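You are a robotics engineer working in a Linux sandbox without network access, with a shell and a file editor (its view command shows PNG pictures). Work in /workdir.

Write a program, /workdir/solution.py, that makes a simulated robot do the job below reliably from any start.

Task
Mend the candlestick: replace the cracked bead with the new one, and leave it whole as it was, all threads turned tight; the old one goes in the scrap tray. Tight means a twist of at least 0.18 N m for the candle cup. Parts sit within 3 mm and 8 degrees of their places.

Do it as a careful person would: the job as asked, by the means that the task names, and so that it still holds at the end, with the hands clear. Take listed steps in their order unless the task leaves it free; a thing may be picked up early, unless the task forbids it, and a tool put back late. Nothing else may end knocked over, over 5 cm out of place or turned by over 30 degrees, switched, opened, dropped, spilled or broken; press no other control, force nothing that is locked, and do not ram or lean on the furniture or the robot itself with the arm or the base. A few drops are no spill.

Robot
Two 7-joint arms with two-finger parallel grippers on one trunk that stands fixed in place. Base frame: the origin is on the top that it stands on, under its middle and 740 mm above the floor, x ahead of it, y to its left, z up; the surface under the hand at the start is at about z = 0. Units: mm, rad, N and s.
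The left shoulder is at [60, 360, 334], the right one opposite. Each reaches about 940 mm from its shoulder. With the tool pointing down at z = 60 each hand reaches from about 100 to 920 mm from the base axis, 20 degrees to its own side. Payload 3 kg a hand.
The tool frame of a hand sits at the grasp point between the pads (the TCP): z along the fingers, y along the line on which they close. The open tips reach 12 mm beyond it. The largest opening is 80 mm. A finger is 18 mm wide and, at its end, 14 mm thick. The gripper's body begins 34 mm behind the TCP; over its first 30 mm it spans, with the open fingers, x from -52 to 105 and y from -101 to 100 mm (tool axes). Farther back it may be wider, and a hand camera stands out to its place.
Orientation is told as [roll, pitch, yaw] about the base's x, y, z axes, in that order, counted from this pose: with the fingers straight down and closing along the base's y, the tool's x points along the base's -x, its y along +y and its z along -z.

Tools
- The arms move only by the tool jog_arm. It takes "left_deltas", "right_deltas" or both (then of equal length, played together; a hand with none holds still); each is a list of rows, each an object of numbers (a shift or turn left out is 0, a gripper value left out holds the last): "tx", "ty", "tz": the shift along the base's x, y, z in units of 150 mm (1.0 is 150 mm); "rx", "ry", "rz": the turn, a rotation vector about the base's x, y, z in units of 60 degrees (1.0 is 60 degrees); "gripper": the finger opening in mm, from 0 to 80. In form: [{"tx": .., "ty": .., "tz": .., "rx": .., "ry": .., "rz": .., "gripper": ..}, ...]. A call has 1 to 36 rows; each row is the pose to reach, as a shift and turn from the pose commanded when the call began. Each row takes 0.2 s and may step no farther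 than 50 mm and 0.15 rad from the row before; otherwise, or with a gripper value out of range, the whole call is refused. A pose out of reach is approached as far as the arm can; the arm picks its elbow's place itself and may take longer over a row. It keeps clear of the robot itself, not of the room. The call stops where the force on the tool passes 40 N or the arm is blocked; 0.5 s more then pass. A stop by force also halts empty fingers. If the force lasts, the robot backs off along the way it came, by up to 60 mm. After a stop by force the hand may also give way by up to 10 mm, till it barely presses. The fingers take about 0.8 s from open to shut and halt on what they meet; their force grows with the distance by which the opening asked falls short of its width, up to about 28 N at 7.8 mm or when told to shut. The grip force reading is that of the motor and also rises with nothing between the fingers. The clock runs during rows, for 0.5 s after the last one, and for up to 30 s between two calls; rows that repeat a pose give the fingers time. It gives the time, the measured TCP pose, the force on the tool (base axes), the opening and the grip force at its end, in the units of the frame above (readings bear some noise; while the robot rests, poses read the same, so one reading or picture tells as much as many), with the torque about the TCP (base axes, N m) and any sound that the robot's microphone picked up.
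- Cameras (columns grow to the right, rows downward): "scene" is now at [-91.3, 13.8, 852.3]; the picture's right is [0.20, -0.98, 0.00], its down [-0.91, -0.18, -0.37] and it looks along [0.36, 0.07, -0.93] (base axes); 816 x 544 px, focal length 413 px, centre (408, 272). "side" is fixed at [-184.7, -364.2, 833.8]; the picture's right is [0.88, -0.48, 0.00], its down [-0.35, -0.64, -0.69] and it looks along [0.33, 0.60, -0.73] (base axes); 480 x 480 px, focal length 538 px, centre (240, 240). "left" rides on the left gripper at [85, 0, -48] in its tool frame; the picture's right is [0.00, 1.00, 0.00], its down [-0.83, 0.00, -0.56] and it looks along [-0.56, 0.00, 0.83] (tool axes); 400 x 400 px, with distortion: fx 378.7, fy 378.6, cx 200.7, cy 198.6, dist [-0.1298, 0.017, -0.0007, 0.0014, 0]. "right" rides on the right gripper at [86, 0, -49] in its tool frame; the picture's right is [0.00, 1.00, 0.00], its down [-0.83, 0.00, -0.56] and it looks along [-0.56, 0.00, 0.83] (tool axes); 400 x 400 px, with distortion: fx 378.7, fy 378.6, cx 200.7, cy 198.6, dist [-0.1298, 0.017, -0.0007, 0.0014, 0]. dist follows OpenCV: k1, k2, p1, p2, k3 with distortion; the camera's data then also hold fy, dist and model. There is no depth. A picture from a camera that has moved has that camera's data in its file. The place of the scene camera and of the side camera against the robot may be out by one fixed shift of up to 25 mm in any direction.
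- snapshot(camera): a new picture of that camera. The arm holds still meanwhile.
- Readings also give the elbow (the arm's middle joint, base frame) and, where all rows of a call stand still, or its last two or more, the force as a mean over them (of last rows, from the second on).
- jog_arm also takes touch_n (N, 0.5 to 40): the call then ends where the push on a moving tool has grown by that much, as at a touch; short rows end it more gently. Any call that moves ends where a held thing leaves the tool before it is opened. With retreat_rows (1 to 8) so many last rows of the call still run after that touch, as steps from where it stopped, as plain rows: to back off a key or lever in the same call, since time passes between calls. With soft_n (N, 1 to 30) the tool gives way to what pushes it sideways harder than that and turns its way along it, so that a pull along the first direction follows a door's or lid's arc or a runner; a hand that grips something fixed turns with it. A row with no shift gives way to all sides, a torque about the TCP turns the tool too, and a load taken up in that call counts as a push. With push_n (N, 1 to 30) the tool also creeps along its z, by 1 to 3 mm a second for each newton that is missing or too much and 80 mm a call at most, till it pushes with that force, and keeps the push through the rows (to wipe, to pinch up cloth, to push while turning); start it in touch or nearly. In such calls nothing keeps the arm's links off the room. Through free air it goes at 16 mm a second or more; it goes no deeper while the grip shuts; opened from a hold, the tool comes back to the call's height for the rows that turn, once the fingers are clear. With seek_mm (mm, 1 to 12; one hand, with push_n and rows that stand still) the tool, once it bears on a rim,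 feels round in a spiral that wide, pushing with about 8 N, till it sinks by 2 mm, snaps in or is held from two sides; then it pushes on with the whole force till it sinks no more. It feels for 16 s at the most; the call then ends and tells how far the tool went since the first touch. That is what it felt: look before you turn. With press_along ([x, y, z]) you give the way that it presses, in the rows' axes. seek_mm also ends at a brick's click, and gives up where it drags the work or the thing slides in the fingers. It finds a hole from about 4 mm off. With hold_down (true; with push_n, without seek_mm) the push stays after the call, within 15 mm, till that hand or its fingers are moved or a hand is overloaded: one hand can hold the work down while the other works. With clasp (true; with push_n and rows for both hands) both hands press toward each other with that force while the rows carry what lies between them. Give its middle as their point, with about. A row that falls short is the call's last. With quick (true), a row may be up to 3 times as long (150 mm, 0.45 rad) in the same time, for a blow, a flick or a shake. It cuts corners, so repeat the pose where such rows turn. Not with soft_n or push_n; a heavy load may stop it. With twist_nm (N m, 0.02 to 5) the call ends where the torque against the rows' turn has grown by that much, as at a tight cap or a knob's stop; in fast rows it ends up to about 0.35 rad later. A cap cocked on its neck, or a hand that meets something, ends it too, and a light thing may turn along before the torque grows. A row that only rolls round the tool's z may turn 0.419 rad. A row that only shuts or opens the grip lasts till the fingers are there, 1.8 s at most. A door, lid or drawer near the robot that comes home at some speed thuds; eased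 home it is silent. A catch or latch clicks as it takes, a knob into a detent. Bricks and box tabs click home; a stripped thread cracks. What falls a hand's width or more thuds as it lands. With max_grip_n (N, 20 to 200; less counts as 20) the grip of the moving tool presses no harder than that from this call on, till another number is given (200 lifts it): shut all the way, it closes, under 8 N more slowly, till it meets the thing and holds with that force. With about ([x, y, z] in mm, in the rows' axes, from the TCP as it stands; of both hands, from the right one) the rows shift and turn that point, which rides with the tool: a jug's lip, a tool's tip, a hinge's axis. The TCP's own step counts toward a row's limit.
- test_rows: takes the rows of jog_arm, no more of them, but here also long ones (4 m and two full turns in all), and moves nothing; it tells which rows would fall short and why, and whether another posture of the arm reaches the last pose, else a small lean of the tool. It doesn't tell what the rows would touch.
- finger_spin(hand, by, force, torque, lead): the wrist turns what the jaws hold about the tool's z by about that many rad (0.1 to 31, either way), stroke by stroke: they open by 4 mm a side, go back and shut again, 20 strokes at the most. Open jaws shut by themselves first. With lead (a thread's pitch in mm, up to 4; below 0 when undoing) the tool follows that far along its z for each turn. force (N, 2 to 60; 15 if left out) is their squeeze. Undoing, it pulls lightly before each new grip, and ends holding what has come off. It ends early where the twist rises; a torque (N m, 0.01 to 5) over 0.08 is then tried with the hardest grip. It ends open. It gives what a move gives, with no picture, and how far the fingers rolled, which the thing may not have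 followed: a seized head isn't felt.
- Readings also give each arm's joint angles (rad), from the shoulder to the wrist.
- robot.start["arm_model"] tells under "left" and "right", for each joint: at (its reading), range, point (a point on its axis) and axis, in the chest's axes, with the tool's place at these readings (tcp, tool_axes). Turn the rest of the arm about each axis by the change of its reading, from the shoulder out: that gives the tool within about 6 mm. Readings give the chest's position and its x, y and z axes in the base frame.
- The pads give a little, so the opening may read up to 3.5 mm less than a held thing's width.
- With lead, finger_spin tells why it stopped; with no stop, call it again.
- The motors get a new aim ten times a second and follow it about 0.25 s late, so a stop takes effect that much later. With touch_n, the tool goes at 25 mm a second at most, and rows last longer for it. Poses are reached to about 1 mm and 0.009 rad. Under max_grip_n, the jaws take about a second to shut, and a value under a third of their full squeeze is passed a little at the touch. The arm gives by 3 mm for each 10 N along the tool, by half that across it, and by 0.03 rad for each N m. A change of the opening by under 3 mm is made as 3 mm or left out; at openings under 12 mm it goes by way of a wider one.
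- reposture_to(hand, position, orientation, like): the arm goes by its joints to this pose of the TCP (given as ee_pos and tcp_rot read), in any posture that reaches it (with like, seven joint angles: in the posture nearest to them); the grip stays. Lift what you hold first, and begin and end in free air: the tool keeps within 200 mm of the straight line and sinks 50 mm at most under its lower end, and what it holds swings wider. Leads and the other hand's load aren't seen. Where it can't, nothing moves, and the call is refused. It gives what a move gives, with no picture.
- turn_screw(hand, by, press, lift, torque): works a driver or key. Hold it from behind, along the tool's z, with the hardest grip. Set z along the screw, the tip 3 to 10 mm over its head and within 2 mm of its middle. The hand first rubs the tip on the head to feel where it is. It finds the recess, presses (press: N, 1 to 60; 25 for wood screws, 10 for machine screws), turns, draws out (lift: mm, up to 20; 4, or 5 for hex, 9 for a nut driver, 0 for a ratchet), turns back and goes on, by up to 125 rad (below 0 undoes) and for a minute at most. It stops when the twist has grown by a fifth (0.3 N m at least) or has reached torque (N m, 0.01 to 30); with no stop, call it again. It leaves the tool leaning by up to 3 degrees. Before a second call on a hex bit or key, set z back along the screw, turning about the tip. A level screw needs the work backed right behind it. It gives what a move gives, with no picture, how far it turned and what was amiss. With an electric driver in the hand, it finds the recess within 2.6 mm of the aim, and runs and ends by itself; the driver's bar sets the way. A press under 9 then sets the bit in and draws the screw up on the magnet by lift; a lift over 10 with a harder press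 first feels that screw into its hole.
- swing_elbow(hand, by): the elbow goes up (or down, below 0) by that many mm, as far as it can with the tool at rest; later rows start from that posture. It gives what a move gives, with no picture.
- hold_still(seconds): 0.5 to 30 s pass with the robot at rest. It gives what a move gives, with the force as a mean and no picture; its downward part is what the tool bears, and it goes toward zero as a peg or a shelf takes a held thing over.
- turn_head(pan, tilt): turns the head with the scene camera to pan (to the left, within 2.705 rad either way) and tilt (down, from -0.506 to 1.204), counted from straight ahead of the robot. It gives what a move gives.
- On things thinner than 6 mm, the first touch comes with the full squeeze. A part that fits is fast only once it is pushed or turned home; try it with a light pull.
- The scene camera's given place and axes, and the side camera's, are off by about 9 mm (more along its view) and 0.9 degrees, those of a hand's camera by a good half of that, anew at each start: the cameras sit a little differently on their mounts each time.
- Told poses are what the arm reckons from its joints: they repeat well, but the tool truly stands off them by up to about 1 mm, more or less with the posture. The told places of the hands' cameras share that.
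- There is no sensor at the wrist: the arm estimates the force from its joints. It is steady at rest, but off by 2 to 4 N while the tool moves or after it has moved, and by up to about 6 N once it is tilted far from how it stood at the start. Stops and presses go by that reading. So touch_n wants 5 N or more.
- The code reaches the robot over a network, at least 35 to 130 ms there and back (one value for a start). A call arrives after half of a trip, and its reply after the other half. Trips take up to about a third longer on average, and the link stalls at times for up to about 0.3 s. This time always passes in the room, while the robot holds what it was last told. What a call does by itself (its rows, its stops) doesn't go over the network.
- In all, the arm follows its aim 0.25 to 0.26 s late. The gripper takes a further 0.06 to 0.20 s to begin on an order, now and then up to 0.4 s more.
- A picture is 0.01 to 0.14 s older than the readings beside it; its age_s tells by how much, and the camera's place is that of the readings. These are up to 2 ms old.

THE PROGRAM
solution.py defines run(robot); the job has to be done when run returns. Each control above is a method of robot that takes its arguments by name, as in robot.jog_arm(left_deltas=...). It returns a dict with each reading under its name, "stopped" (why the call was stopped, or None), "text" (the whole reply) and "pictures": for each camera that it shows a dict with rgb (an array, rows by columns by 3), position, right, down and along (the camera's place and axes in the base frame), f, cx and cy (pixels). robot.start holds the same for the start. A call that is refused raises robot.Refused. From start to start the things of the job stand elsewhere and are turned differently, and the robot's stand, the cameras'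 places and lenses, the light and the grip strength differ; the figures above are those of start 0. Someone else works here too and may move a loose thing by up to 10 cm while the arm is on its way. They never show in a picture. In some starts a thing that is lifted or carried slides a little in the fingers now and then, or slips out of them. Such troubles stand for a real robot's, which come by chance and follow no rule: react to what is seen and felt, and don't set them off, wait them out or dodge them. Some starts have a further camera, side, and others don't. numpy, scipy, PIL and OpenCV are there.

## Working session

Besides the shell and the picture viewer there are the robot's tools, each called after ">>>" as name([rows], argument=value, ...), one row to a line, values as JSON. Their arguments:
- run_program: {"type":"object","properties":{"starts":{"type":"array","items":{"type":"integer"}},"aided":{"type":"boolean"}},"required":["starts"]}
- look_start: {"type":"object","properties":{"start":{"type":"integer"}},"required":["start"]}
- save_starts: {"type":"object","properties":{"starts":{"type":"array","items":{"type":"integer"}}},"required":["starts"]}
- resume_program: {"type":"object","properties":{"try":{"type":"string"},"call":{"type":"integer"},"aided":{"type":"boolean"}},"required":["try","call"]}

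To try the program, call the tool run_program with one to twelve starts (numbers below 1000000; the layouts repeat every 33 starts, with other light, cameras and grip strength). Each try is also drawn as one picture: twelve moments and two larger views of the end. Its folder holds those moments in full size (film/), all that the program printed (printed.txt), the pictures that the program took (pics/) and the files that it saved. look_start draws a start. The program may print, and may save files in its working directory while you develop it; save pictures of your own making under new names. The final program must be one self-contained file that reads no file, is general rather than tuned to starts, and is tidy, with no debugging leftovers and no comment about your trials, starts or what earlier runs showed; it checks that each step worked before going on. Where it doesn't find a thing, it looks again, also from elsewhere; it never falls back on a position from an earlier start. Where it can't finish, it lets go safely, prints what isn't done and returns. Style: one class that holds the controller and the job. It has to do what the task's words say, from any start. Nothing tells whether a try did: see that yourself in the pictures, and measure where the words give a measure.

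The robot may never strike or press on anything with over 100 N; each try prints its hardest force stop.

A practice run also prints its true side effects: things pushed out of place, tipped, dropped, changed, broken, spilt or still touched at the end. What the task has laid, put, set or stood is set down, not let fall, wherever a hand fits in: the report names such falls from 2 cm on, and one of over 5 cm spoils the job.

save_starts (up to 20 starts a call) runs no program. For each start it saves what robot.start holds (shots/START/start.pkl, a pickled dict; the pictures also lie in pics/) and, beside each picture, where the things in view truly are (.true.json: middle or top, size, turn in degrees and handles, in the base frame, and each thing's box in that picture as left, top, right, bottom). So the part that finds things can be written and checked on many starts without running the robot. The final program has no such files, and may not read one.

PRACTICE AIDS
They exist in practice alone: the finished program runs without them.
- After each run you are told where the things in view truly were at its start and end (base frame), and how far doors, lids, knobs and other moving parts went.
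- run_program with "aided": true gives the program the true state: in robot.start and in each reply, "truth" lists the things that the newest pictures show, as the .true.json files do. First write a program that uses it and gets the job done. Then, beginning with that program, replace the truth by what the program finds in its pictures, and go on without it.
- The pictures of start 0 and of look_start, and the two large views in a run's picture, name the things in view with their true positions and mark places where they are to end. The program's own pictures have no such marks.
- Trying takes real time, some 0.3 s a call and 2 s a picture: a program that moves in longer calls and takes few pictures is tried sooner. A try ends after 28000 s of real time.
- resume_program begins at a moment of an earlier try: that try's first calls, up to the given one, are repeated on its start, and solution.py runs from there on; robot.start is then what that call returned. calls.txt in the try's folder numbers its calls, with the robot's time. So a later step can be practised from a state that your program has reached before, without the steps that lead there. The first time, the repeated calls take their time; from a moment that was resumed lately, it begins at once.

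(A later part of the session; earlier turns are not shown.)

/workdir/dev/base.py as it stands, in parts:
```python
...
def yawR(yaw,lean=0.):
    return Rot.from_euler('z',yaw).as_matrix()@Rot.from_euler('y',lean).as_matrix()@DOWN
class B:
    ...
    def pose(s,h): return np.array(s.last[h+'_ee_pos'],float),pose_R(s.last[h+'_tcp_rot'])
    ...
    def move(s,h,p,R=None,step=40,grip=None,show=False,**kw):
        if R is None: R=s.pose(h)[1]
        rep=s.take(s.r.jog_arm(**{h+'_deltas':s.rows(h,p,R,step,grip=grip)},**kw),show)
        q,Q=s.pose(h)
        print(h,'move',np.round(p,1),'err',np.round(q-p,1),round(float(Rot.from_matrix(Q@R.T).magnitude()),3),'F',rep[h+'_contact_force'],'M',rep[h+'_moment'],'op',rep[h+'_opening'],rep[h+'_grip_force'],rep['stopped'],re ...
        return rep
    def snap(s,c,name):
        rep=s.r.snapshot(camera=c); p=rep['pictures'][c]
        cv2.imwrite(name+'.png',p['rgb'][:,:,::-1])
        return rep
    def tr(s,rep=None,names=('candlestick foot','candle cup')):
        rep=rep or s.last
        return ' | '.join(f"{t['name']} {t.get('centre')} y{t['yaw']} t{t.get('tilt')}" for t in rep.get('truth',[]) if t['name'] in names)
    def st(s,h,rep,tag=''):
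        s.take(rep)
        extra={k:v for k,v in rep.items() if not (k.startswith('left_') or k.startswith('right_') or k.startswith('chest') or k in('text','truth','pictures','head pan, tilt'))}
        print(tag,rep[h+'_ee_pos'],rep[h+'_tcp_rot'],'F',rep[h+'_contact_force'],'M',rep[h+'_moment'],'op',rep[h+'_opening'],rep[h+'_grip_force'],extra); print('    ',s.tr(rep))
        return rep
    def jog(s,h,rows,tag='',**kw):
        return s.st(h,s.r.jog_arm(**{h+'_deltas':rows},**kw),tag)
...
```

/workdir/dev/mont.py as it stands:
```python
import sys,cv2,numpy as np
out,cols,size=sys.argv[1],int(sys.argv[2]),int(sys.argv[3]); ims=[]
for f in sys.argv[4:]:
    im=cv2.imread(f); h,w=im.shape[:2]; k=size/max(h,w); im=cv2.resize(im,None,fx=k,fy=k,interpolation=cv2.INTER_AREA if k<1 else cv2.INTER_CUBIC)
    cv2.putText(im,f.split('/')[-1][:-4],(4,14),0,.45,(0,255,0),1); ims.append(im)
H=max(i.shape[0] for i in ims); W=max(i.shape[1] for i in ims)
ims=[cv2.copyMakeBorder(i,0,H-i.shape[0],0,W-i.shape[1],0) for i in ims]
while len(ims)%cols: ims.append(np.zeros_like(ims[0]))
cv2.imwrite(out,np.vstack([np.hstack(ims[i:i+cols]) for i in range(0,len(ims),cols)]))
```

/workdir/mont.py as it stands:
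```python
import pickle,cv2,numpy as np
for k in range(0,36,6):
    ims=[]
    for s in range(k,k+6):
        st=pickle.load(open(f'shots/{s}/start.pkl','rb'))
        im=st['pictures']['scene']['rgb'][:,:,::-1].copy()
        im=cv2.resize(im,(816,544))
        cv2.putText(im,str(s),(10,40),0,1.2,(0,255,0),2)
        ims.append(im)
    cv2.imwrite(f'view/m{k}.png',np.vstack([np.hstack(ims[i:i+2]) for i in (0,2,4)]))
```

View /workdir/view/a.png

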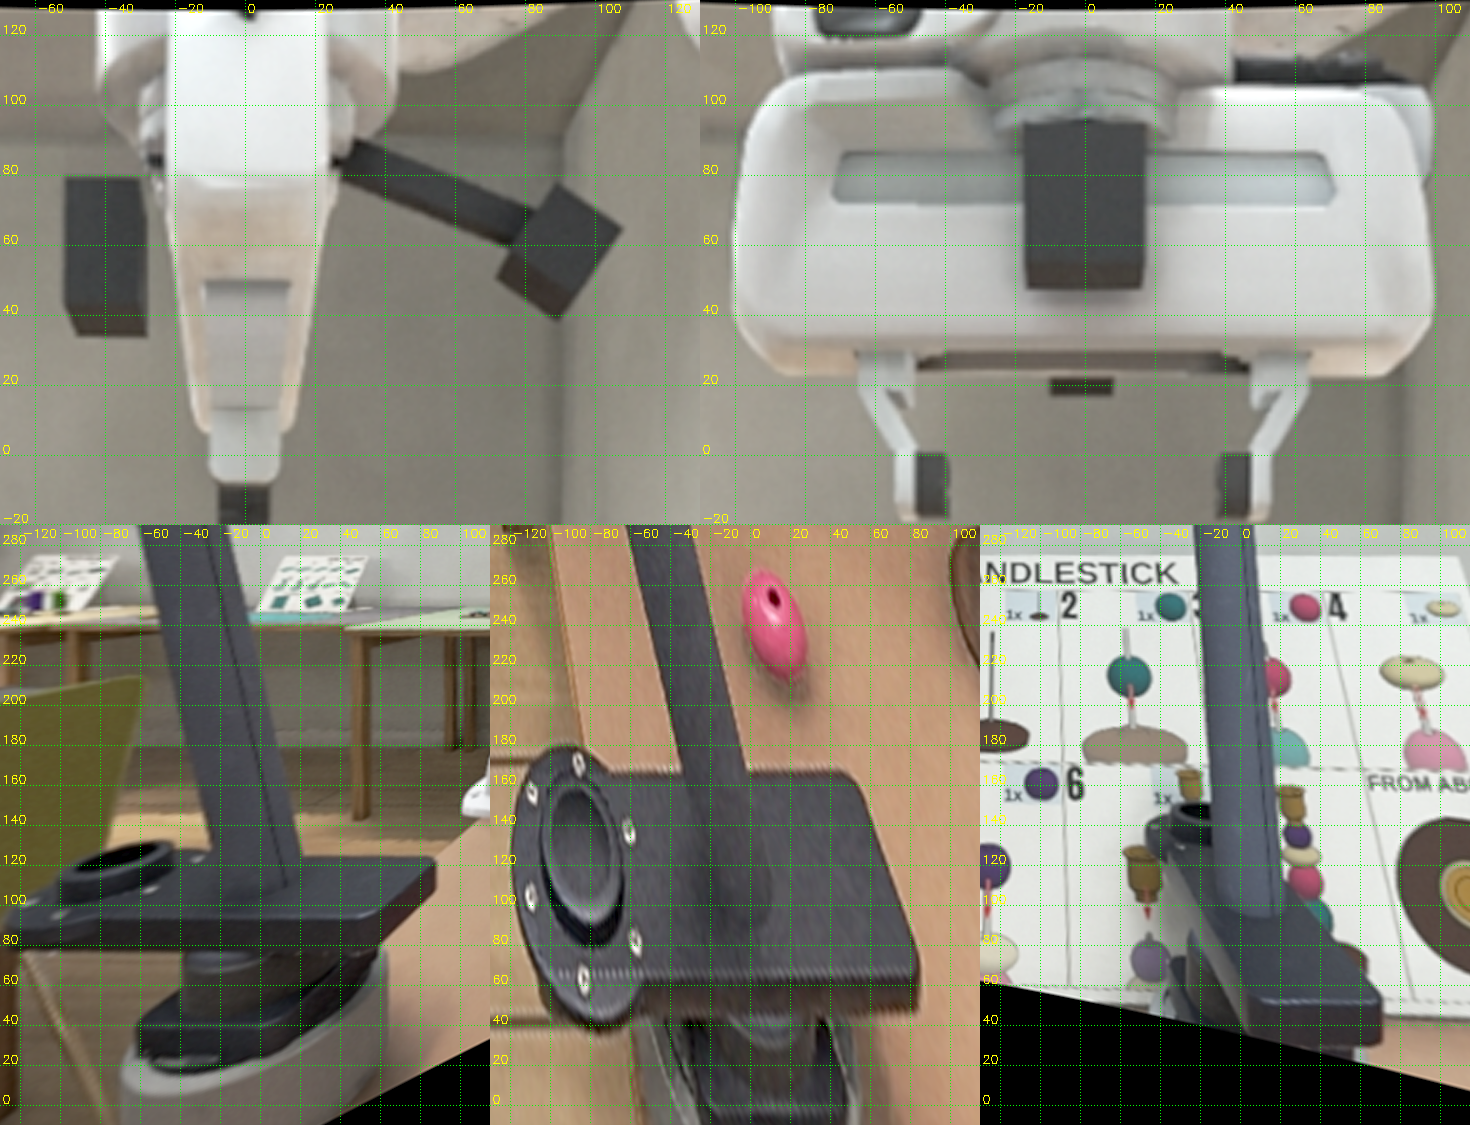

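```bash
cd /workdir; sed -n '124,165p' runs/010_start0/calls.txt | tr '\n' ';'; grep -n move runs/010_start0/printed.txt | sed -n 20,28p | cut -c1-80
cat > dev/e9.py <<'E'
def run(robot):
    b=B(robot); h='right'
    def T(n): return np.array([t for t in b.last['truth'] if t['name']==n][0]['centre'])
    def show(n): print('   ',b.tr(names=('candlestick foot',n)))
    def quiet(*a,**k):
        import io,contextlib
        with contextlib.redirect_stdout(io.StringIO()): return b.move(*a,**k)
    def fine(p,Y):
        for i in range(5):
            if np.linalg.norm((b.pose(h)[0]-p)[:2])<0.25: break
            quiet(h,p,Y)
    Y=yawR(1.25,-0.7)
    c=T('candlestick foot'); 
    b.move(h,[c[0],c[1],240],yawR(1.25)); b.move(h,[c[0],c[1],240],Y,grip=66); b.snap(h,'l0')
    for n,z,up in (('flat bead',124,184),('cracked bead',90,187)):
        k=n[:4]
        c=T('candlestick foot'); p=np.array([c[0],c[1],z])
        b.move(h,[c[0],c[1],190],Y); b.snap(h,k+'0')
        b.move(h,p,Y,step=10,touch_n=10); fine(p,Y); b.snap(h,k+'1'); show(n)
        b.jog(h,[dict(gripper=0)],'close'); b.snap(h,k+'2'); show(n)
        p=b.pose(h)[0]; p[2]=up
        b.move(h,p,Y,step=5); show(n); b.snap(h,k+'3')
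        u=np.array([math.cos(1.25),math.sin(1.25),0]); v=np.array([-u[1],u[0],0])
        b.move(h,p-36*u,Y); b.snap(h,k+'4'); b.move(h,p,Y)
        for du,dv in ((0,0),(1,0),(-1,0),(0,1),(0,-1),(2,0),(-2,0),(0,2),(0,-2),(3,0),(-3,0),(0,3),(0,-3)):
            q=p+du*u+dv*v; quiet(h,q,Y); fine(q,Y); e=b.pose(h)[0]-p
            r=quiet(h,q-[0,0,20],Y,step=2,touch_n=7)
            print(k,du,dv,'at',round(e@u,1),round(e@v,1),'sank',round(up-b.pose(h)[0][2],1),r['right_contact_force'],r['stopped'] is not None,b.tr(names=('candlestick foot',n)))
            quiet(h,q,Y,step=5)
        b.move(h,[p[0],p[1],240],Y)
        if n=='flat bead':
            b.move(h,[330,0,240],Y); b.move(h,[330,0,25],Y); b.move(h,[330,0,10],Y,step=2,touch_n=7); show(n)
            b.jog(h,[dict(gripper=66)],'open'); show(n); b.move(h,[330,0,240],Y)
    q=np.array(b.last['right_joint angles']); print(b.last['clock'])
    r=b.st(h,robot.reposture_to(hand=h,position=[300,-50,260],orientation=[0,0,1.0],like=list(q+[-.5,0,.5,0,0,0,0])),'rep'); print(q,r['right_joint angles'])
    r=b.st(h,robot.reposture_to(hand=h,position=[300,-50,260],orientation=[0,0,1.0],like=list(q+[.5,0,-.5,0,0,0,0])),'rep'); print(q,r['right_joint angles'])
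    r=b.st(h,robot.reposture_to(hand=h,position=[300,-40,260],orientation=[0,0,1.0],like=r['right_joint angles']),'rep'); print(q,r['right_joint angles'])
E
cat dev/base.py dev/e9.py > solution.py
```

```text
124 187.3 s snapshot;125 188.3 s jog_arm;126 190.5 s jog_arm;127 192.9 s jog_arm;128 193.7 s jog_arm;129 193.8 s snapshot;130 194.9 s jog_arm;131 195.7 s jog_arm;132 196.5 s jog_arm;133 196.5 s snapshot;134 197.7 s jog_arm;135 197.8 s snapshot;136 198.9 s jog_arm;137 199.0 s snapshot;138 199.8 s jog_arm;139 201.0 s jog_arm;140 202.6 s jog_arm;141 204.1 s jog_arm;142 205.2 s jog_arm;143 206.3 s jog_arm;144 206.4 s snapshot;145 207.8 s jog_arm;146 208.9 s jog_arm;147 209.0 s snapshot;148 210.6 s jog_arm;149 211.3 s jog_arm;150 212.1 s jog_arm;151 212.2 s snapshot;152 213.3 s jog_arm;153 213.4 s snapshot;154 215.6 s jog_arm;155 215.6 s snapshot;156 216.4 s jog_arm;157 218.0 s jog_arm;158 219.7 s jog_arm;159 221.3 s jog_arm;160 222.3 s jog_arm;161 223.2 s jog_arm;162 223.3 s snapshot;163 224.8 s jog_arm;164 226.4 s jog_arm;165 226.5 s snapshot;30:right move [265 -50 230] err [-0.2 -0.6  0.4] 0.007 F [0.3, 0.6, -1.2] M [-0.
31:right move [265 -50  21] err [0.1 0.7 0. ] 0.006 F [0.1, -0.2, -1.0] M [0.16,
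32:right move [265 -50   9] err [ 0.6 -0.1  3.7] 0.001 F [0.9, 0.5, 0.6] M [0.03
37:right move [265 -50  70] err [-0.7  0.1  0.6] 0.003 F [0.6, 1.3, -2.2] M [0.0
38:right move [265 -50 230] err [-0.1  0.2 -0.7] 0.005 F [0.9, -0.4, -0.8] M [0.
39:right move [261. 116. 230.] err [ 0.9  0.1 -0.3] 0.007 F [0.5, 0.0, -1.6] M [
40:right move [261. 116. 121.] err [-0.2 -0.1  6.7] 0.005 F [0.6, 0.0, -1.4] M [
41:right move [261. 116. 121.] err [0.6 0.5 6.8] 0.008 F [-1.2, -6.8, 18.4] M [0
42:right move [261. 116. 121.] err [0.6 0.7 6.7] 0.012 F [-4.8, -10.7, 35.7] M [
```

>>> resume_program(try="010_start0", call=163, aided=true)

```text
start 0: the program ran to its end; ended at 446 s after 205 calls; force stops 5, the hardest at 46 N; side effects: cs cracked is still touched; picture: runs/012_start0/film.png
truly, at the start (base frame, mm): candlestick foot middle [265.0, 124.0, 81.0], turned -122.0 degrees; large bead middle [265.0, 124.0, 51.0], turned -122.0 degrees; bead middle [84.0, 128.0, 18.0], turned 9.0 degrees; flat bead middle [265.0, 124.0, 117.0], turned -122.0 degrees; small bead middle [265.0, 124.0, 140.0], turned -122.0 degrees; candle cup middle [265.0, 124.0, 173.0], turned -122.0 degrees; cracked bead middle [265.0, 124.0, 90.0], turned -122.0 degrees; scrap tray top [172.0, -121.0, 4.0], turned 148.0 degrees; candlestick leaflet middle [471.0, 207.0, 133.0], turned -96.0 degrees
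truly, at the end (base frame, mm): candlestick foot middle [263.0, 116.0, 81.0], turned -70.0 degrees; large bead middle [263.0, 116.0, 51.0], turned -70.0 degrees; bead middle [84.0, 128.0, 18.0], turned 9.0 degrees; flat bead middle [329.0, -6.0, 10.0], turned -70.0 degrees; small bead middle [265.0, -51.0, 13.0], turned -65.0 degrees; candle cup middle [255.0, 14.0, 20.0], turned -11.0 degrees; cracked bead middle [295.0, -46.0, 248.0], turned -81.0 degrees; scrap tray top [172.0, -121.0, 4.0], turned 148.0 degrees; scrap tray middle [172.0, -121.0, 12.0], turned 148.0 degrees; candlestick leaflet middle [471.0, 207.0, 133.0], turned -96.0 degrees
0 t3
crac 2 0 at 2.1 -0.0 sank 9.1 [-0.7, 2.3, -3.1] True candlestick foot [262.0, 116.0, 81.0] y-69.0 t0 | cracked bead [262.0, 117.0, 164.0] y-73.0 t4
crac -2 0 at -2.2 0.0 sank 17.8 [-0.1, 4.6, -1.9] True candlestick foot [262.0, 116.0, 81.0] y-69.0 t0 | cracked bead [262.0, 116.0, 156.0] y-73.0 t4
crac 0 2 at -0.2 2.1 sank 18.9 [0.9, 1.9, 0.9] False candlestick foot [261.0, 116.0, 82.0] y-70.0 t1 | cracked bead [259.0, 117.0, 155.0] y-74.0 t4
crac 0 -2 at -0.2 -2.8 sank 8.5 [-2.0, 2.5, -0.4] True candlestick foot [263.0, 116.0, 81.0] y-70.0 t0 | cracked bead [263.0, 116.0, 165.0] y-74.0 t4
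crac 3 0 at 2.8 0.1 sank 8.5 [-0.8, 1.8, -2.7] True candlestick foot [263.0, 117.0, 82.0] y-70.0 t1 | cracked bead [263.0, 120.0, 165.0] y-74.0 t4
crac -3 0 at -3.0 -0.2 sank 18.1 [1.3, 4.2, -1.1] True candlestick foot [262.0, 115.0, 81.0] y-70.0 t1 | cracked bead [261.0, 114.0, 155.0] y-74.0 t4
crac 0 3 at 0.1 3.2 sank 19.4 [1.2, 2.9, 0.7] False candlestick foot [261.0, 116.0, 82.0] y-70.0 t2 | cracked bead [258.0, 117.0, 154.0] y-74.0 t4
crac 0 -3 at 0.1 -2.2 sank 8.4 [-2.0, 2.0, -1.0] True candlestick foot [264.0, 116.0, 81.0] y-70.0 t0 | cracked bead [263.0, 116.0, 165.0] y-74.0 t4
right move [261.8 116.  240. ] err [-0.5 -0.2 -0.2] 0.005 F [0.9, 3.0, -1.7] M [-0.18, 0.18, -0.11] op 37.6 25.6 None [-0.56, 0.679, 1.571, 2.505, -1.81, 0.38, 1.204]
442.2
rep [299.7, -50.1, 259.8] [-0.003, 0.0, 0.997] F [0.7, 1.2, -1.5] M [-0.06, 0.28, 0.14] op 37.6 25.6 {'stopped': None, 'clock': 444.4, 'stops so far': '5, the hardest at 46 N'}
     candlestick foot [263.0, 116.0, 81.0] y-70.0 t0 | candle cup [255.0, 14.0, 20.0] y-11.0 t0
[-0.56   0.679  1.571  2.505 -1.81   0.38   1.204] [-1.164, 0.723, 2.096, 2.62, -0.716, 1.066, 0.466]
rep [300.0, -50.1, 259.4] [-0.004, -0.002, 0.995] F [0.7, 0.6, -1.1] M [-0.04, 0.35, 0.17] op 37.6 26.2 {'stopped': None, 'clock': 445.2, 'stops so far': '5, the hardest at 46 N'}
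     candlestick foot [263.0, 116.0, 81.0] y-70.0 t0 | candle cup [255.0, 14.0, 20.0] y-11.0 t0
[-0.56   0.679  1.571  2.505 -1.81   0.38   1.204] [-1.152, 0.737, 2.084, 2.618, -0.731, 1.075, 0.478]
rep [299.7, -39.8, 259.5] [-0.003, -0.002, 0.997] F [0.6, 0.3, -1.8] M [-0.07, 0.02, 0.15] op 37.6 26.0 {'stopped': None, 'clock': 446.1, 'stops so far': '5, the hardest at 46 N'}
     candlestick foot [263.0, 116.0, 81.0] y-70.0 t0 | candle cup [255.0, 14.0, 20.0] y-11.0 t0
[-0.56   0.679  1.571  2.505 -1.81   0.38   1.204] [-1.103, 0.723, 2.058, 2.594, -0.733, 1.072, 0.492]
```

```bash
cd /workdir/runs/012_start0; cut -c1-190 printed.txt | grep -v -E 'err \[ ?-?[01]\.[0-9 ] +-?[01]\.[0-9 ] +-?[01]\.[0-9 ]\]' | sed 's/candlestick foot/foot/; s/\.0,/,/g'| head -42; python3 ../../dev/mont.py ../../view/a.png 5 380 flat?.png crac?.png
```

```text
    foot [261, 116, 81.0] y-68.0 t0 | flat bead [261, 116, 118.0] y-68.0 t0
close [260.9, 116.7, 124.6] [0, -0.698, 1.248] F [-0.4, 2.2, -1.1] M [-0.2, 0.04, -0.03] op 42.4 28.0 {'stopped': None, 'clock': 237.3, "right joints allow a turn about the tool's z of": [
     foot [261, 116, 81.0] y-68.0 t0 | candle cup [265, 10, 20.0] y-10.0 t0
    foot [261, 116, 81.0] y-68.0 t0 | flat bead [261, 117, 118.0] y-68.0 t0
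    foot [261, 116, 81.0] y-68.0 t0 | flat bead [260, 116, 177.0] y-68.0 t0
flat 0 0 at -0.0 0.1 sank 20.2 [-0.4, 2.9, -2.0] False foot [261, 116, 81.0] y-68.0 t0 | flat bead [261, 117, 157.0] y-68.0 t0
flat 1 0 at 0.9 0.1 sank 6.8 [0, 2.8, -1.3] True foot [261, 116, 81.0] y-68.0 t0 | flat bead [261, 118, 170.0] y-68.0 t0
flat -1 0 at -0.9 0.0 sank 20.5 [-0.7, 2.7, -2.1] False foot [261, 116, 81.0] y-68.0 t0 | flat bead [260, 116, 156.0] y-68.0 t0
flat 0 1 at 0.3 0.9 sank 20.3 [-0.9, 2.9, -1.5] False foot [261, 116, 81.0] y-68.0 t0 | flat bead [261, 117, 156.0] y-68.0 t0
flat 0 -1 at -0.2 -1.1 sank 7.7 [-2.4, 2.1, -1.9] True foot [261, 116, 81.0] y-68.0 t0 | flat bead [262, 117, 169.0] y-68.0 t0
flat 2 0 at 2.0 0.1 sank 6.4 [-0.1, 3.1, 0.4] True foot [261, 116, 81.0] y-68.0 t0 | flat bead [262, 119, 170.0] y-68.0 t1
flat -2 0 at -2.0 0.1 sank 19.3 [-0.1, 5.1, 0.2] False foot [261, 116, 81.0] y-68.0 t0 | flat bead [261, 115, 157.0] y-68.0 t0
flat 0 2 at -0.2 2.2 sank 6.3 [-0.3, 3, -0.3] True foot [261, 116, 81.0] y-68.0 t0 | flat bead [259, 117, 170.0] y-68.0 t0
flat 0 -2 at 0.1 -2.0 sank 6.5 [-2.2, 3.6, -1.3] True foot [261, 116, 81.0] y-68.0 t0 | flat bead [263, 117, 170.0] y-68.0 t0
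flat 3 0 at 2.8 -0.0 sank 6.4 [0.5, 4, -2.3] True foot [261, 116, 81.0] y-68.0 t0 | flat bead [262, 120, 171.0] y-68.0 t10
flat -3 0 at -3.0 0.2 sank 5.1 [-0.2, 3.9, -0.2] True foot [261, 116, 81.0] y-68.0 t0 | flat bead [260, 114, 172.0] y-69.0 t10
flat 0 3 at 0.1 3.3 sank 5.8 [-1, 4, 0.3] True foot [261, 116, 81.0] y-68.0 t0 | flat bead [258, 118, 171.0] y-69.0 t10
flat 0 -3 at 0.1 -3.1 sank 6.9 [-1.2, 3.9, -1.2] True foot [261, 116, 81.0] y-68.0 t0 | flat bead [263, 117, 170.0] y-68.0 t8
right move [330   0  10] err [ 0.4  0.7 14.2] 0.005 F [0.1, 3.6, -2.2] M [-0.18, -0.1, 0.03] op 42.4 27.8 stopped in row 3 (right hand): the force on the tool changed by as much as was asked
    foot [261, 116, 81.0] y-68.0 t0 | flat bead [330, 1, 17.0] y-69.0 t8
open [330.1, 0.5, 24.0] [-0.007, -0.696, 1.253] F [0, 1.9, -1.0] M [0.03, 0.04, 0.02] op 66.5 0.1 {'stopped': None, 'clock': 326.3, "right joints allow a turn about the tool's z of": [1.39
     foot [261, 116, 81.0] y-68.0 t0 | candle cup [255, 14, 20.0] y-11.0 t0
    foot [261, 116, 81.0] y-68.0 t0 | flat bead [329, -6, 10.0] y-70.0 t0
right move [261. 116.  90.] err [-0.4  0.8 14.6] 0.005 F [-1.6, 3.9, -0.8] M [-0.15, -0.16, 0.14] op 66.5 0.1 stopped in row 11 (right hand): the force on the tool changed by as much as was 
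    foot [261, 116, 81.0] y-68.0 t0 | cracked bead [261, 116, 90.0] y-68.0 t0
close [261.8, 116, 103.0] [0.014, -0.712, 1.245] F [-0.4, 0.3, 3.4] M [0.14, -0.02, -0.03] op 38.4 27.9 {'stopped': None, 'clock': 340.9, "right joints allow a turn about the tool's z of":
     foot [261, 117, 81.0] y-68.0 t0 | candle cup [255, 14, 20.0] y-11.0 t0
    foot [261, 117, 81.0] y-68.0 t0 | cracked bead [261, 116, 90.0] y-68.0 t0
    foot [261, 116, 81.0] y-68.0 t0 | cracked bead [261, 116, 173.0] y-68.0 t1
crac 0 0 at 0.7 -0.3 sank 9.0 [-0.4, 4.1, -1.6] True foot [261, 117, 81.0] y-68.0 t0 | cracked bead [261, 116, 165.0] y-73.0 t4
crac 1 0 at 0.9 -0.0 sank 9.1 [-1.1, 4, -0.7] True foot [261, 117, 81.0] y-68.0 t0 | cracked bead [261, 118, 164.0] y-73.0 t4
crac -1 0 at -1.1 0.1 sank 19.5 [-0.3, 4.7, 2.0] False foot [261, 116, 81.0] y-68.0 t0 | cracked bead [261, 116, 154.0] y-73.0 t4
crac 0 1 at -0.3 1.4 sank 19.5 [0.7, 2.6, 0.3] False foot [262, 116, 81.0] y-69.0 t0 | cracked bead [261, 116, 154.0] y-73.0 t4
crac 0 -1 at -0.1 -0.8 sank 8.8 [-0.6, 3.3, -0.2] True foot [262, 116, 81.0] y-69.0 t0 | cracked bead [262, 117, 164.0] y-73.0 t3
crac 2 0 at 2.1 -0.0 sank 9.1 [-0.7, 2.3, -3.1] True foot [262, 116, 81.0] y-69.0 t0 | cracked bead [262, 117, 164.0] y-73.0 t4
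crac -2 0 at -2.2 0.0 sank 17.8 [-0.1, 4.6, -1.9] True foot [262, 116, 81.0] y-69.0 t0 | cracked bead [262, 116, 156.0] y-73.0 t4
crac 0 2 at -0.2 2.1 sank 18.9 [0.9, 1.9, 0.9] False foot [261, 116, 82.0] y-70.0 t1 | cracked bead [259, 117, 155.0] y-74.0 t4
crac 0 -2 at -0.2 -2.8 sank 8.5 [-2, 2.5, -0.4] True foot [263, 116, 81.0] y-70.0 t0 | cracked bead [263, 116, 165.0] y-74.0 t4
crac 3 0 at 2.8 0.1 sank 8.5 [-0.8, 1.8, -2.7] True foot [263, 117, 82.0] y-70.0 t1 | cracked bead [263, 120, 165.0] y-74.0 t4
crac -3 0 at -3.0 -0.2 sank 18.1 [1.3, 4.2, -1.1] True foot [262, 115, 81.0] y-70.0 t1 | cracked bead [261, 114, 155.0] y-74.0 t4
crac 0 3 at 0.1 3.2 sank 19.4 [1.2, 2.9, 0.7] False foot [261, 116, 82.0] y-70.0 t2 | cracked bead [258, 117, 154.0] y-74.0 t4
crac 0 -3 at 0.1 -2.2 sank 8.4 [-2, 2, -1.0] True foot [264, 116, 81.0] y-70.0 t0 | cracked bead [263, 116, 165.0] y-74.0 t4
```

View /workdir/view/a.png

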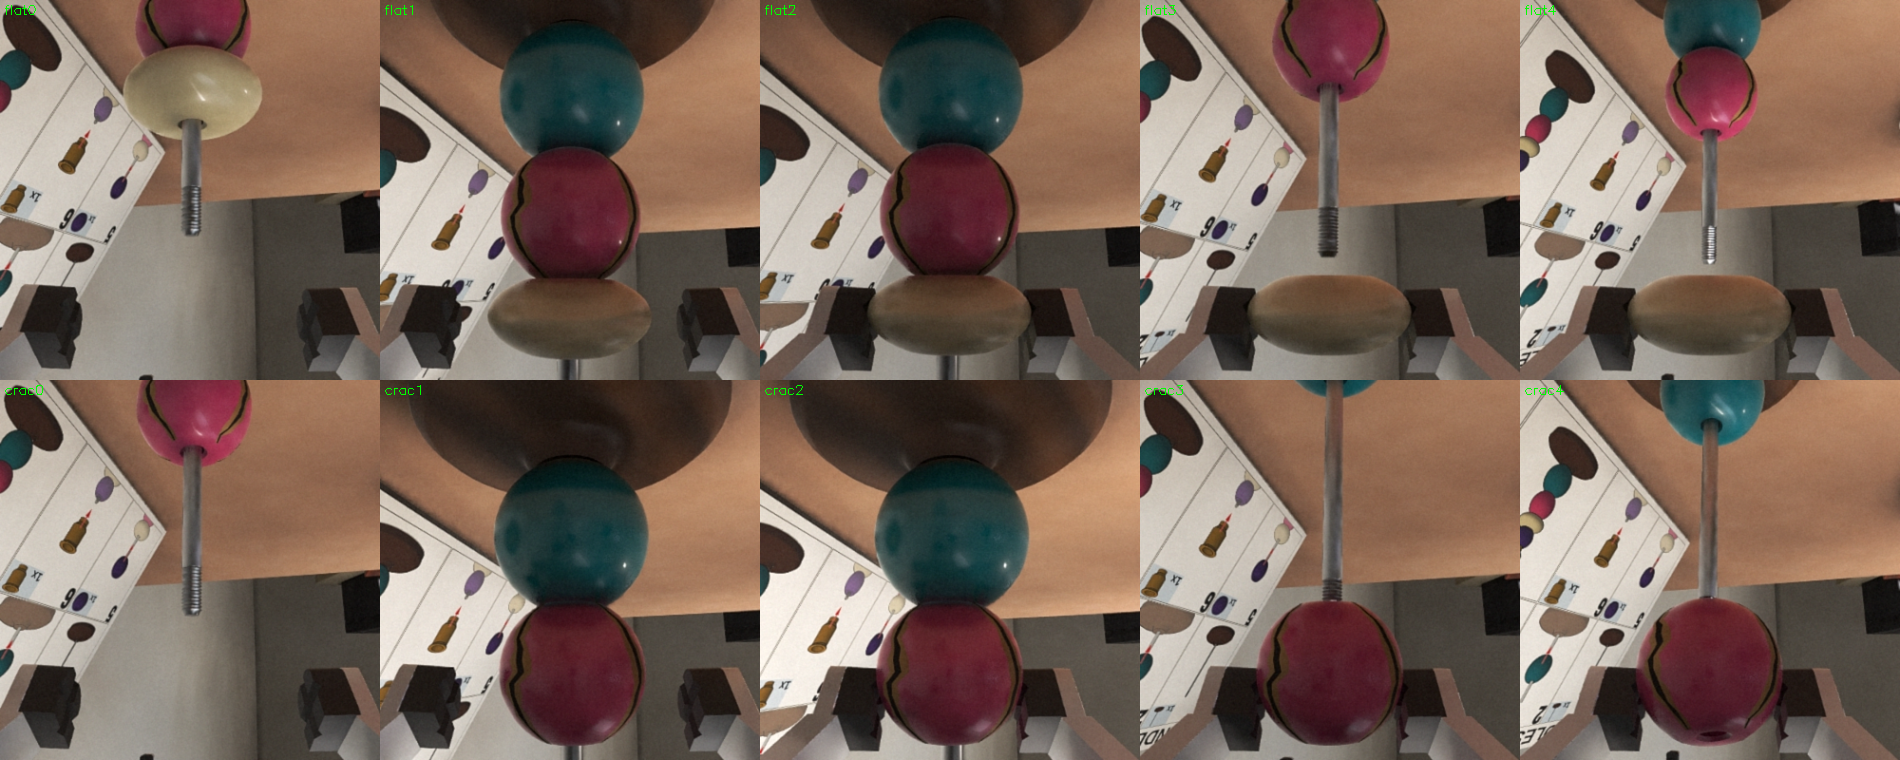

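```bash
cd /workdir; cat > dev/kin.py <<'E'
import math, numpy as np
from scipy.spatial.transform import Rotation
DOWN=np.diag([-1.,1.,-1.])
LIM=np.array([[-2.86234, 2.86234], [-1.72788, 1.72788], [-2.86234, 2.86234], [0.10472, 3.03687], [-2.86234, 2.86234], [-0.57596, 3.12414], [-3.64774, 2.07694]])
SH=np.array([60.,-360,334])
OFF=np.array([[0,0,0],[0,0,0],[0,0,0],[82.5,0,316],[-82.5,0,384],[0,0,0],[-88,0,207.]])
def turn(axis,a):
    a=np.asarray(a,float); c,s=np.cos(a),np.sin(a); R=np.zeros(a.shape+(3,3)); i,j=(axis+1)%3,(axis+2)%3
    R[...,axis,axis]=1; R[...,i,i]=c; R[...,j,j]=c; R[...,j,i]=s; R[...,i,j]=-s; return R
def chain(q):
    q=np.asarray(q,float); R=np.broadcast_to(np.eye(3),q.shape[:-1]+(3,3)); p=np.broadcast_to(SH,q.shape[:-1]+(3,)); Ps=[];Rs=[]
    for k in range(7):
        p=p+R@OFF[k]; R=R@turn(1 if k%2 else 2,q[...,k]); Ps.append(p); Rs.append(R)
    return np.stack(Ps,-2),np.stack(Rs,-3)
def follow(q,p,R,iters=3,w=np.ones(7)):
    q=np.array(q,float)
    for _ in range(iters):
        P,F=chain(q); ax=np.stack([F[...,k,:,1 if k%2 else 2] for k in range(7)],-2)
        J=np.concatenate([np.cross(ax,P[...,6:,:]-P)/300,ax],-1)*w[:,None]
        D=R@np.swapaxes(F[...,6,:,:],-1,-2)
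        e=np.concatenate([(p-P[...,6,:])/300,0.5*np.stack([D[...,2,1]-D[...,1,2],D[...,0,2]-D[...,2,0],D[...,1,0]-D[...,0,1]],-1)],-1)
        q=q+w*(J@np.linalg.solve(np.swapaxes(J,-1,-2)@J+1e-5*np.eye(6),e[...,None]))[...,0]
    return q
def yawR(yaw,lean=0.): return turn(2,yaw)@turn(1,lean)@DOWN
E
cat > /tmp/t.py <<'E'
import sys,re; sys.path.insert(0,'dev')
from kin import *
np.set_printoptions(precision=3,suppress=True,linewidth=150)
P,F=chain([0.56304, -0.08639, 0.08465, 2.00277, 0.00768, 1.22452, 0.64438]); print(P[[3,4,6]],F[6])
for run in ('010_start0','012_start0','011_start15'):
    prev=None;n=0
    for l in open(f'runs/{run}/printed.txt'):
        m=re.match(r'right move .* None \[(.*)\]',l)
        if not m: continue
        q=np.array(eval(m.group(1)))
        if prev is not None and np.abs(q-prev).max()>0.3 and n<9:
            (P0,F0),(P1,F1)=chain(prev),chain(q); x=prev.copy(); rv=Rotation.from_matrix(F1[6]@F0[6].T).as_rotvec()
            for t in np.linspace(0,1,30)[1:]: x=follow(x,P0[6]+t*(P1[6]-P0[6]),Rotation.from_rotvec(t*rv).as_matrix()@F0[6])
            print(run,P1[6].round(),q,'emul err',x-q); n+=1
        prev=q
E
python3 /tmp/t.py
```

```text
[[ 102.476 -324.941  655.914]
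 [ 413.182  -90.505  603.34 ]
 [ 483.589  -37.578  396.375]] [[-1. -0.  0.]
 [-0.  1.  0.]
 [-0.  0. -1.]]
010_start0 [261. 117. 240.] [ 0.459  0.038  0.716  2.29  -0.037  0.822 -0.009] emul err [-0.006  0.     0.006 -0.    -0.     0.     0.   ]
010_start0 [265.   9. 230.] [ 0.459 -0.269  0.616  2.604  0.229  0.771 -0.307] emul err [ 0.004  0.001 -0.004  0.    -0.002 -0.     0.001]
010_start0 [265.  10.  36.] [ 0.581  0.377  0.365  2.585 -0.6    0.239  0.307] emul err [ 0.018 -0.003 -0.014  0.002  0.019 -0.004 -0.014]
010_start0 [265.  10. 230.] [ 0.37  -0.284  0.71   2.602  0.265  0.771 -0.332] emul err [ 0.025  0.006 -0.026  0.001 -0.013 -0.002  0.01 ]
010_start0 [261. 118. 229.] [ 0.337  0.077  0.84   2.29  -0.084  0.806  0.028] emul err [ 0.003 -0.    -0.003  0.     0.001 -0.    -0.   ]
010_start0 [264. -51. 230.] [ 0.417 -0.457  0.606  2.754  0.363  0.803 -0.489] emul err [-0.001 -0.     0.001 -0.     0.001  0.    -0.001]
010_start0 [265. -49.  21.] [ 0.541  0.363  0.267  2.7   -0.792  0.129  0.384] emul err [ 0.021 -0.003 -0.016  0.003  0.025 -0.006 -0.018]
010_start0 [264. -50.  70.] [ 0.264  0.176  0.616  2.786 -0.445  0.234  0.106] emul err [ 0.003 -0.    -0.003  0.     0.003 -0.    -0.002]
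010_start0 [265. -50. 229.] [ 0.305 -0.485  0.724  2.742  0.429  0.827 -0.532] emul err [ 0.032  0.012 -0.033  0.002 -0.025 -0.007  0.018]
012_start0 [260. 116. 239.] [-0.546  0.52   1.541  2.487 -1.836  0.244  1.306] emul err [ 1.172 -0.48  -0.826 -0.137  4.009 -0.34  -3.436]
012_start0 [330.  -0. 240.] [-1.11   0.543  1.691  2.684 -1.662  0.059  0.85 ] emul err [-0.005 -0.027  0.004 -0.002  0.002 -0.024  0.01 ]
012_start0 [331.   0.  25.] [-0.621  1.211  1.009  2.468 -2.628  0.475  1.237] emul err [-0.003  0.005  0.001  0.001  0.002  0.003 -0.007]
012_start0 [330.   0. 239.] [-1.108  0.466  1.689  2.658 -1.747 -0.012  0.969] emul err [ 0.002  0.018 -0.002  0.004  0.007  0.016 -0.016]
012_start0 [262. 115. 190.] [-0.421  0.756  1.403  2.478 -2.066  0.422  1.377] emul err [ 0.003 -0.01  -0.003 -0.002 -0.001 -0.008  0.008]
011_start15 [450. -30. 419.] [ 0.421 -0.164  0.262  2.023  0.045  1.281 -0.908] emul err [-0. -0.  0. -0.  0.  0. -0.]
011_start15 [450.  20. 440.] [ 0.522 -0.059  0.243  1.859  0.014  1.34  -2.386] emul err [ 0.003  0.    -0.003  0.    -0.    -0.     0.   ]
011_start15 [ 330. -100.  330.] [ 0.457 -0.56   0.288  2.604  0.175  1.079 -1.574] emul err [-0.007 -0.001  0.006 -0.     0.004  0.001 -0.003]
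011_start15 [ 331. -100.  332.] [ 0.585 -0.147 -0.14   2.3    0.576  1.677 -2.498] emul err [-0.007  0.     0.007 -0.     0.001  0.001 -0.001]
011_start15 [ 280. -100.  199.] [ 0.616 -0.031 -0.086  2.55   0.658  1.36  -2.665] emul err [ 0.01 -0.   -0.01  0.   -0.   -0.    0.  ]
011_start15 [279. -99. 121.] [ 0.658  0.073 -0.026  2.63   0.682  1.011 -2.714] emul err [ 0.01   0.    -0.01  -0.     0.001  0.    -0.001]
011_start15 [ 280. -101.  330.] [ 0.59  -0.29  -0.089  2.454  0.604  1.63  -2.452] emul err [ 0.013 -0.    -0.012  0.    -0.002 -0.002  0.002]
011_start15 [ 280. -100.  521.] [ 0.581 -0.284 -0.19   2.103  0.836  2.175 -2.203] emul err [ 0.003 -0.    -0.003  0.    -0.    -0.001  0.001]
011_start15 [299. -30. 300.] [ 0.374 -0.562  0.517  2.698  0.67   0.819 -1.159] emul err [-0.015 -0.004  0.014 -0.001  0.01   0.005 -0.007]
```

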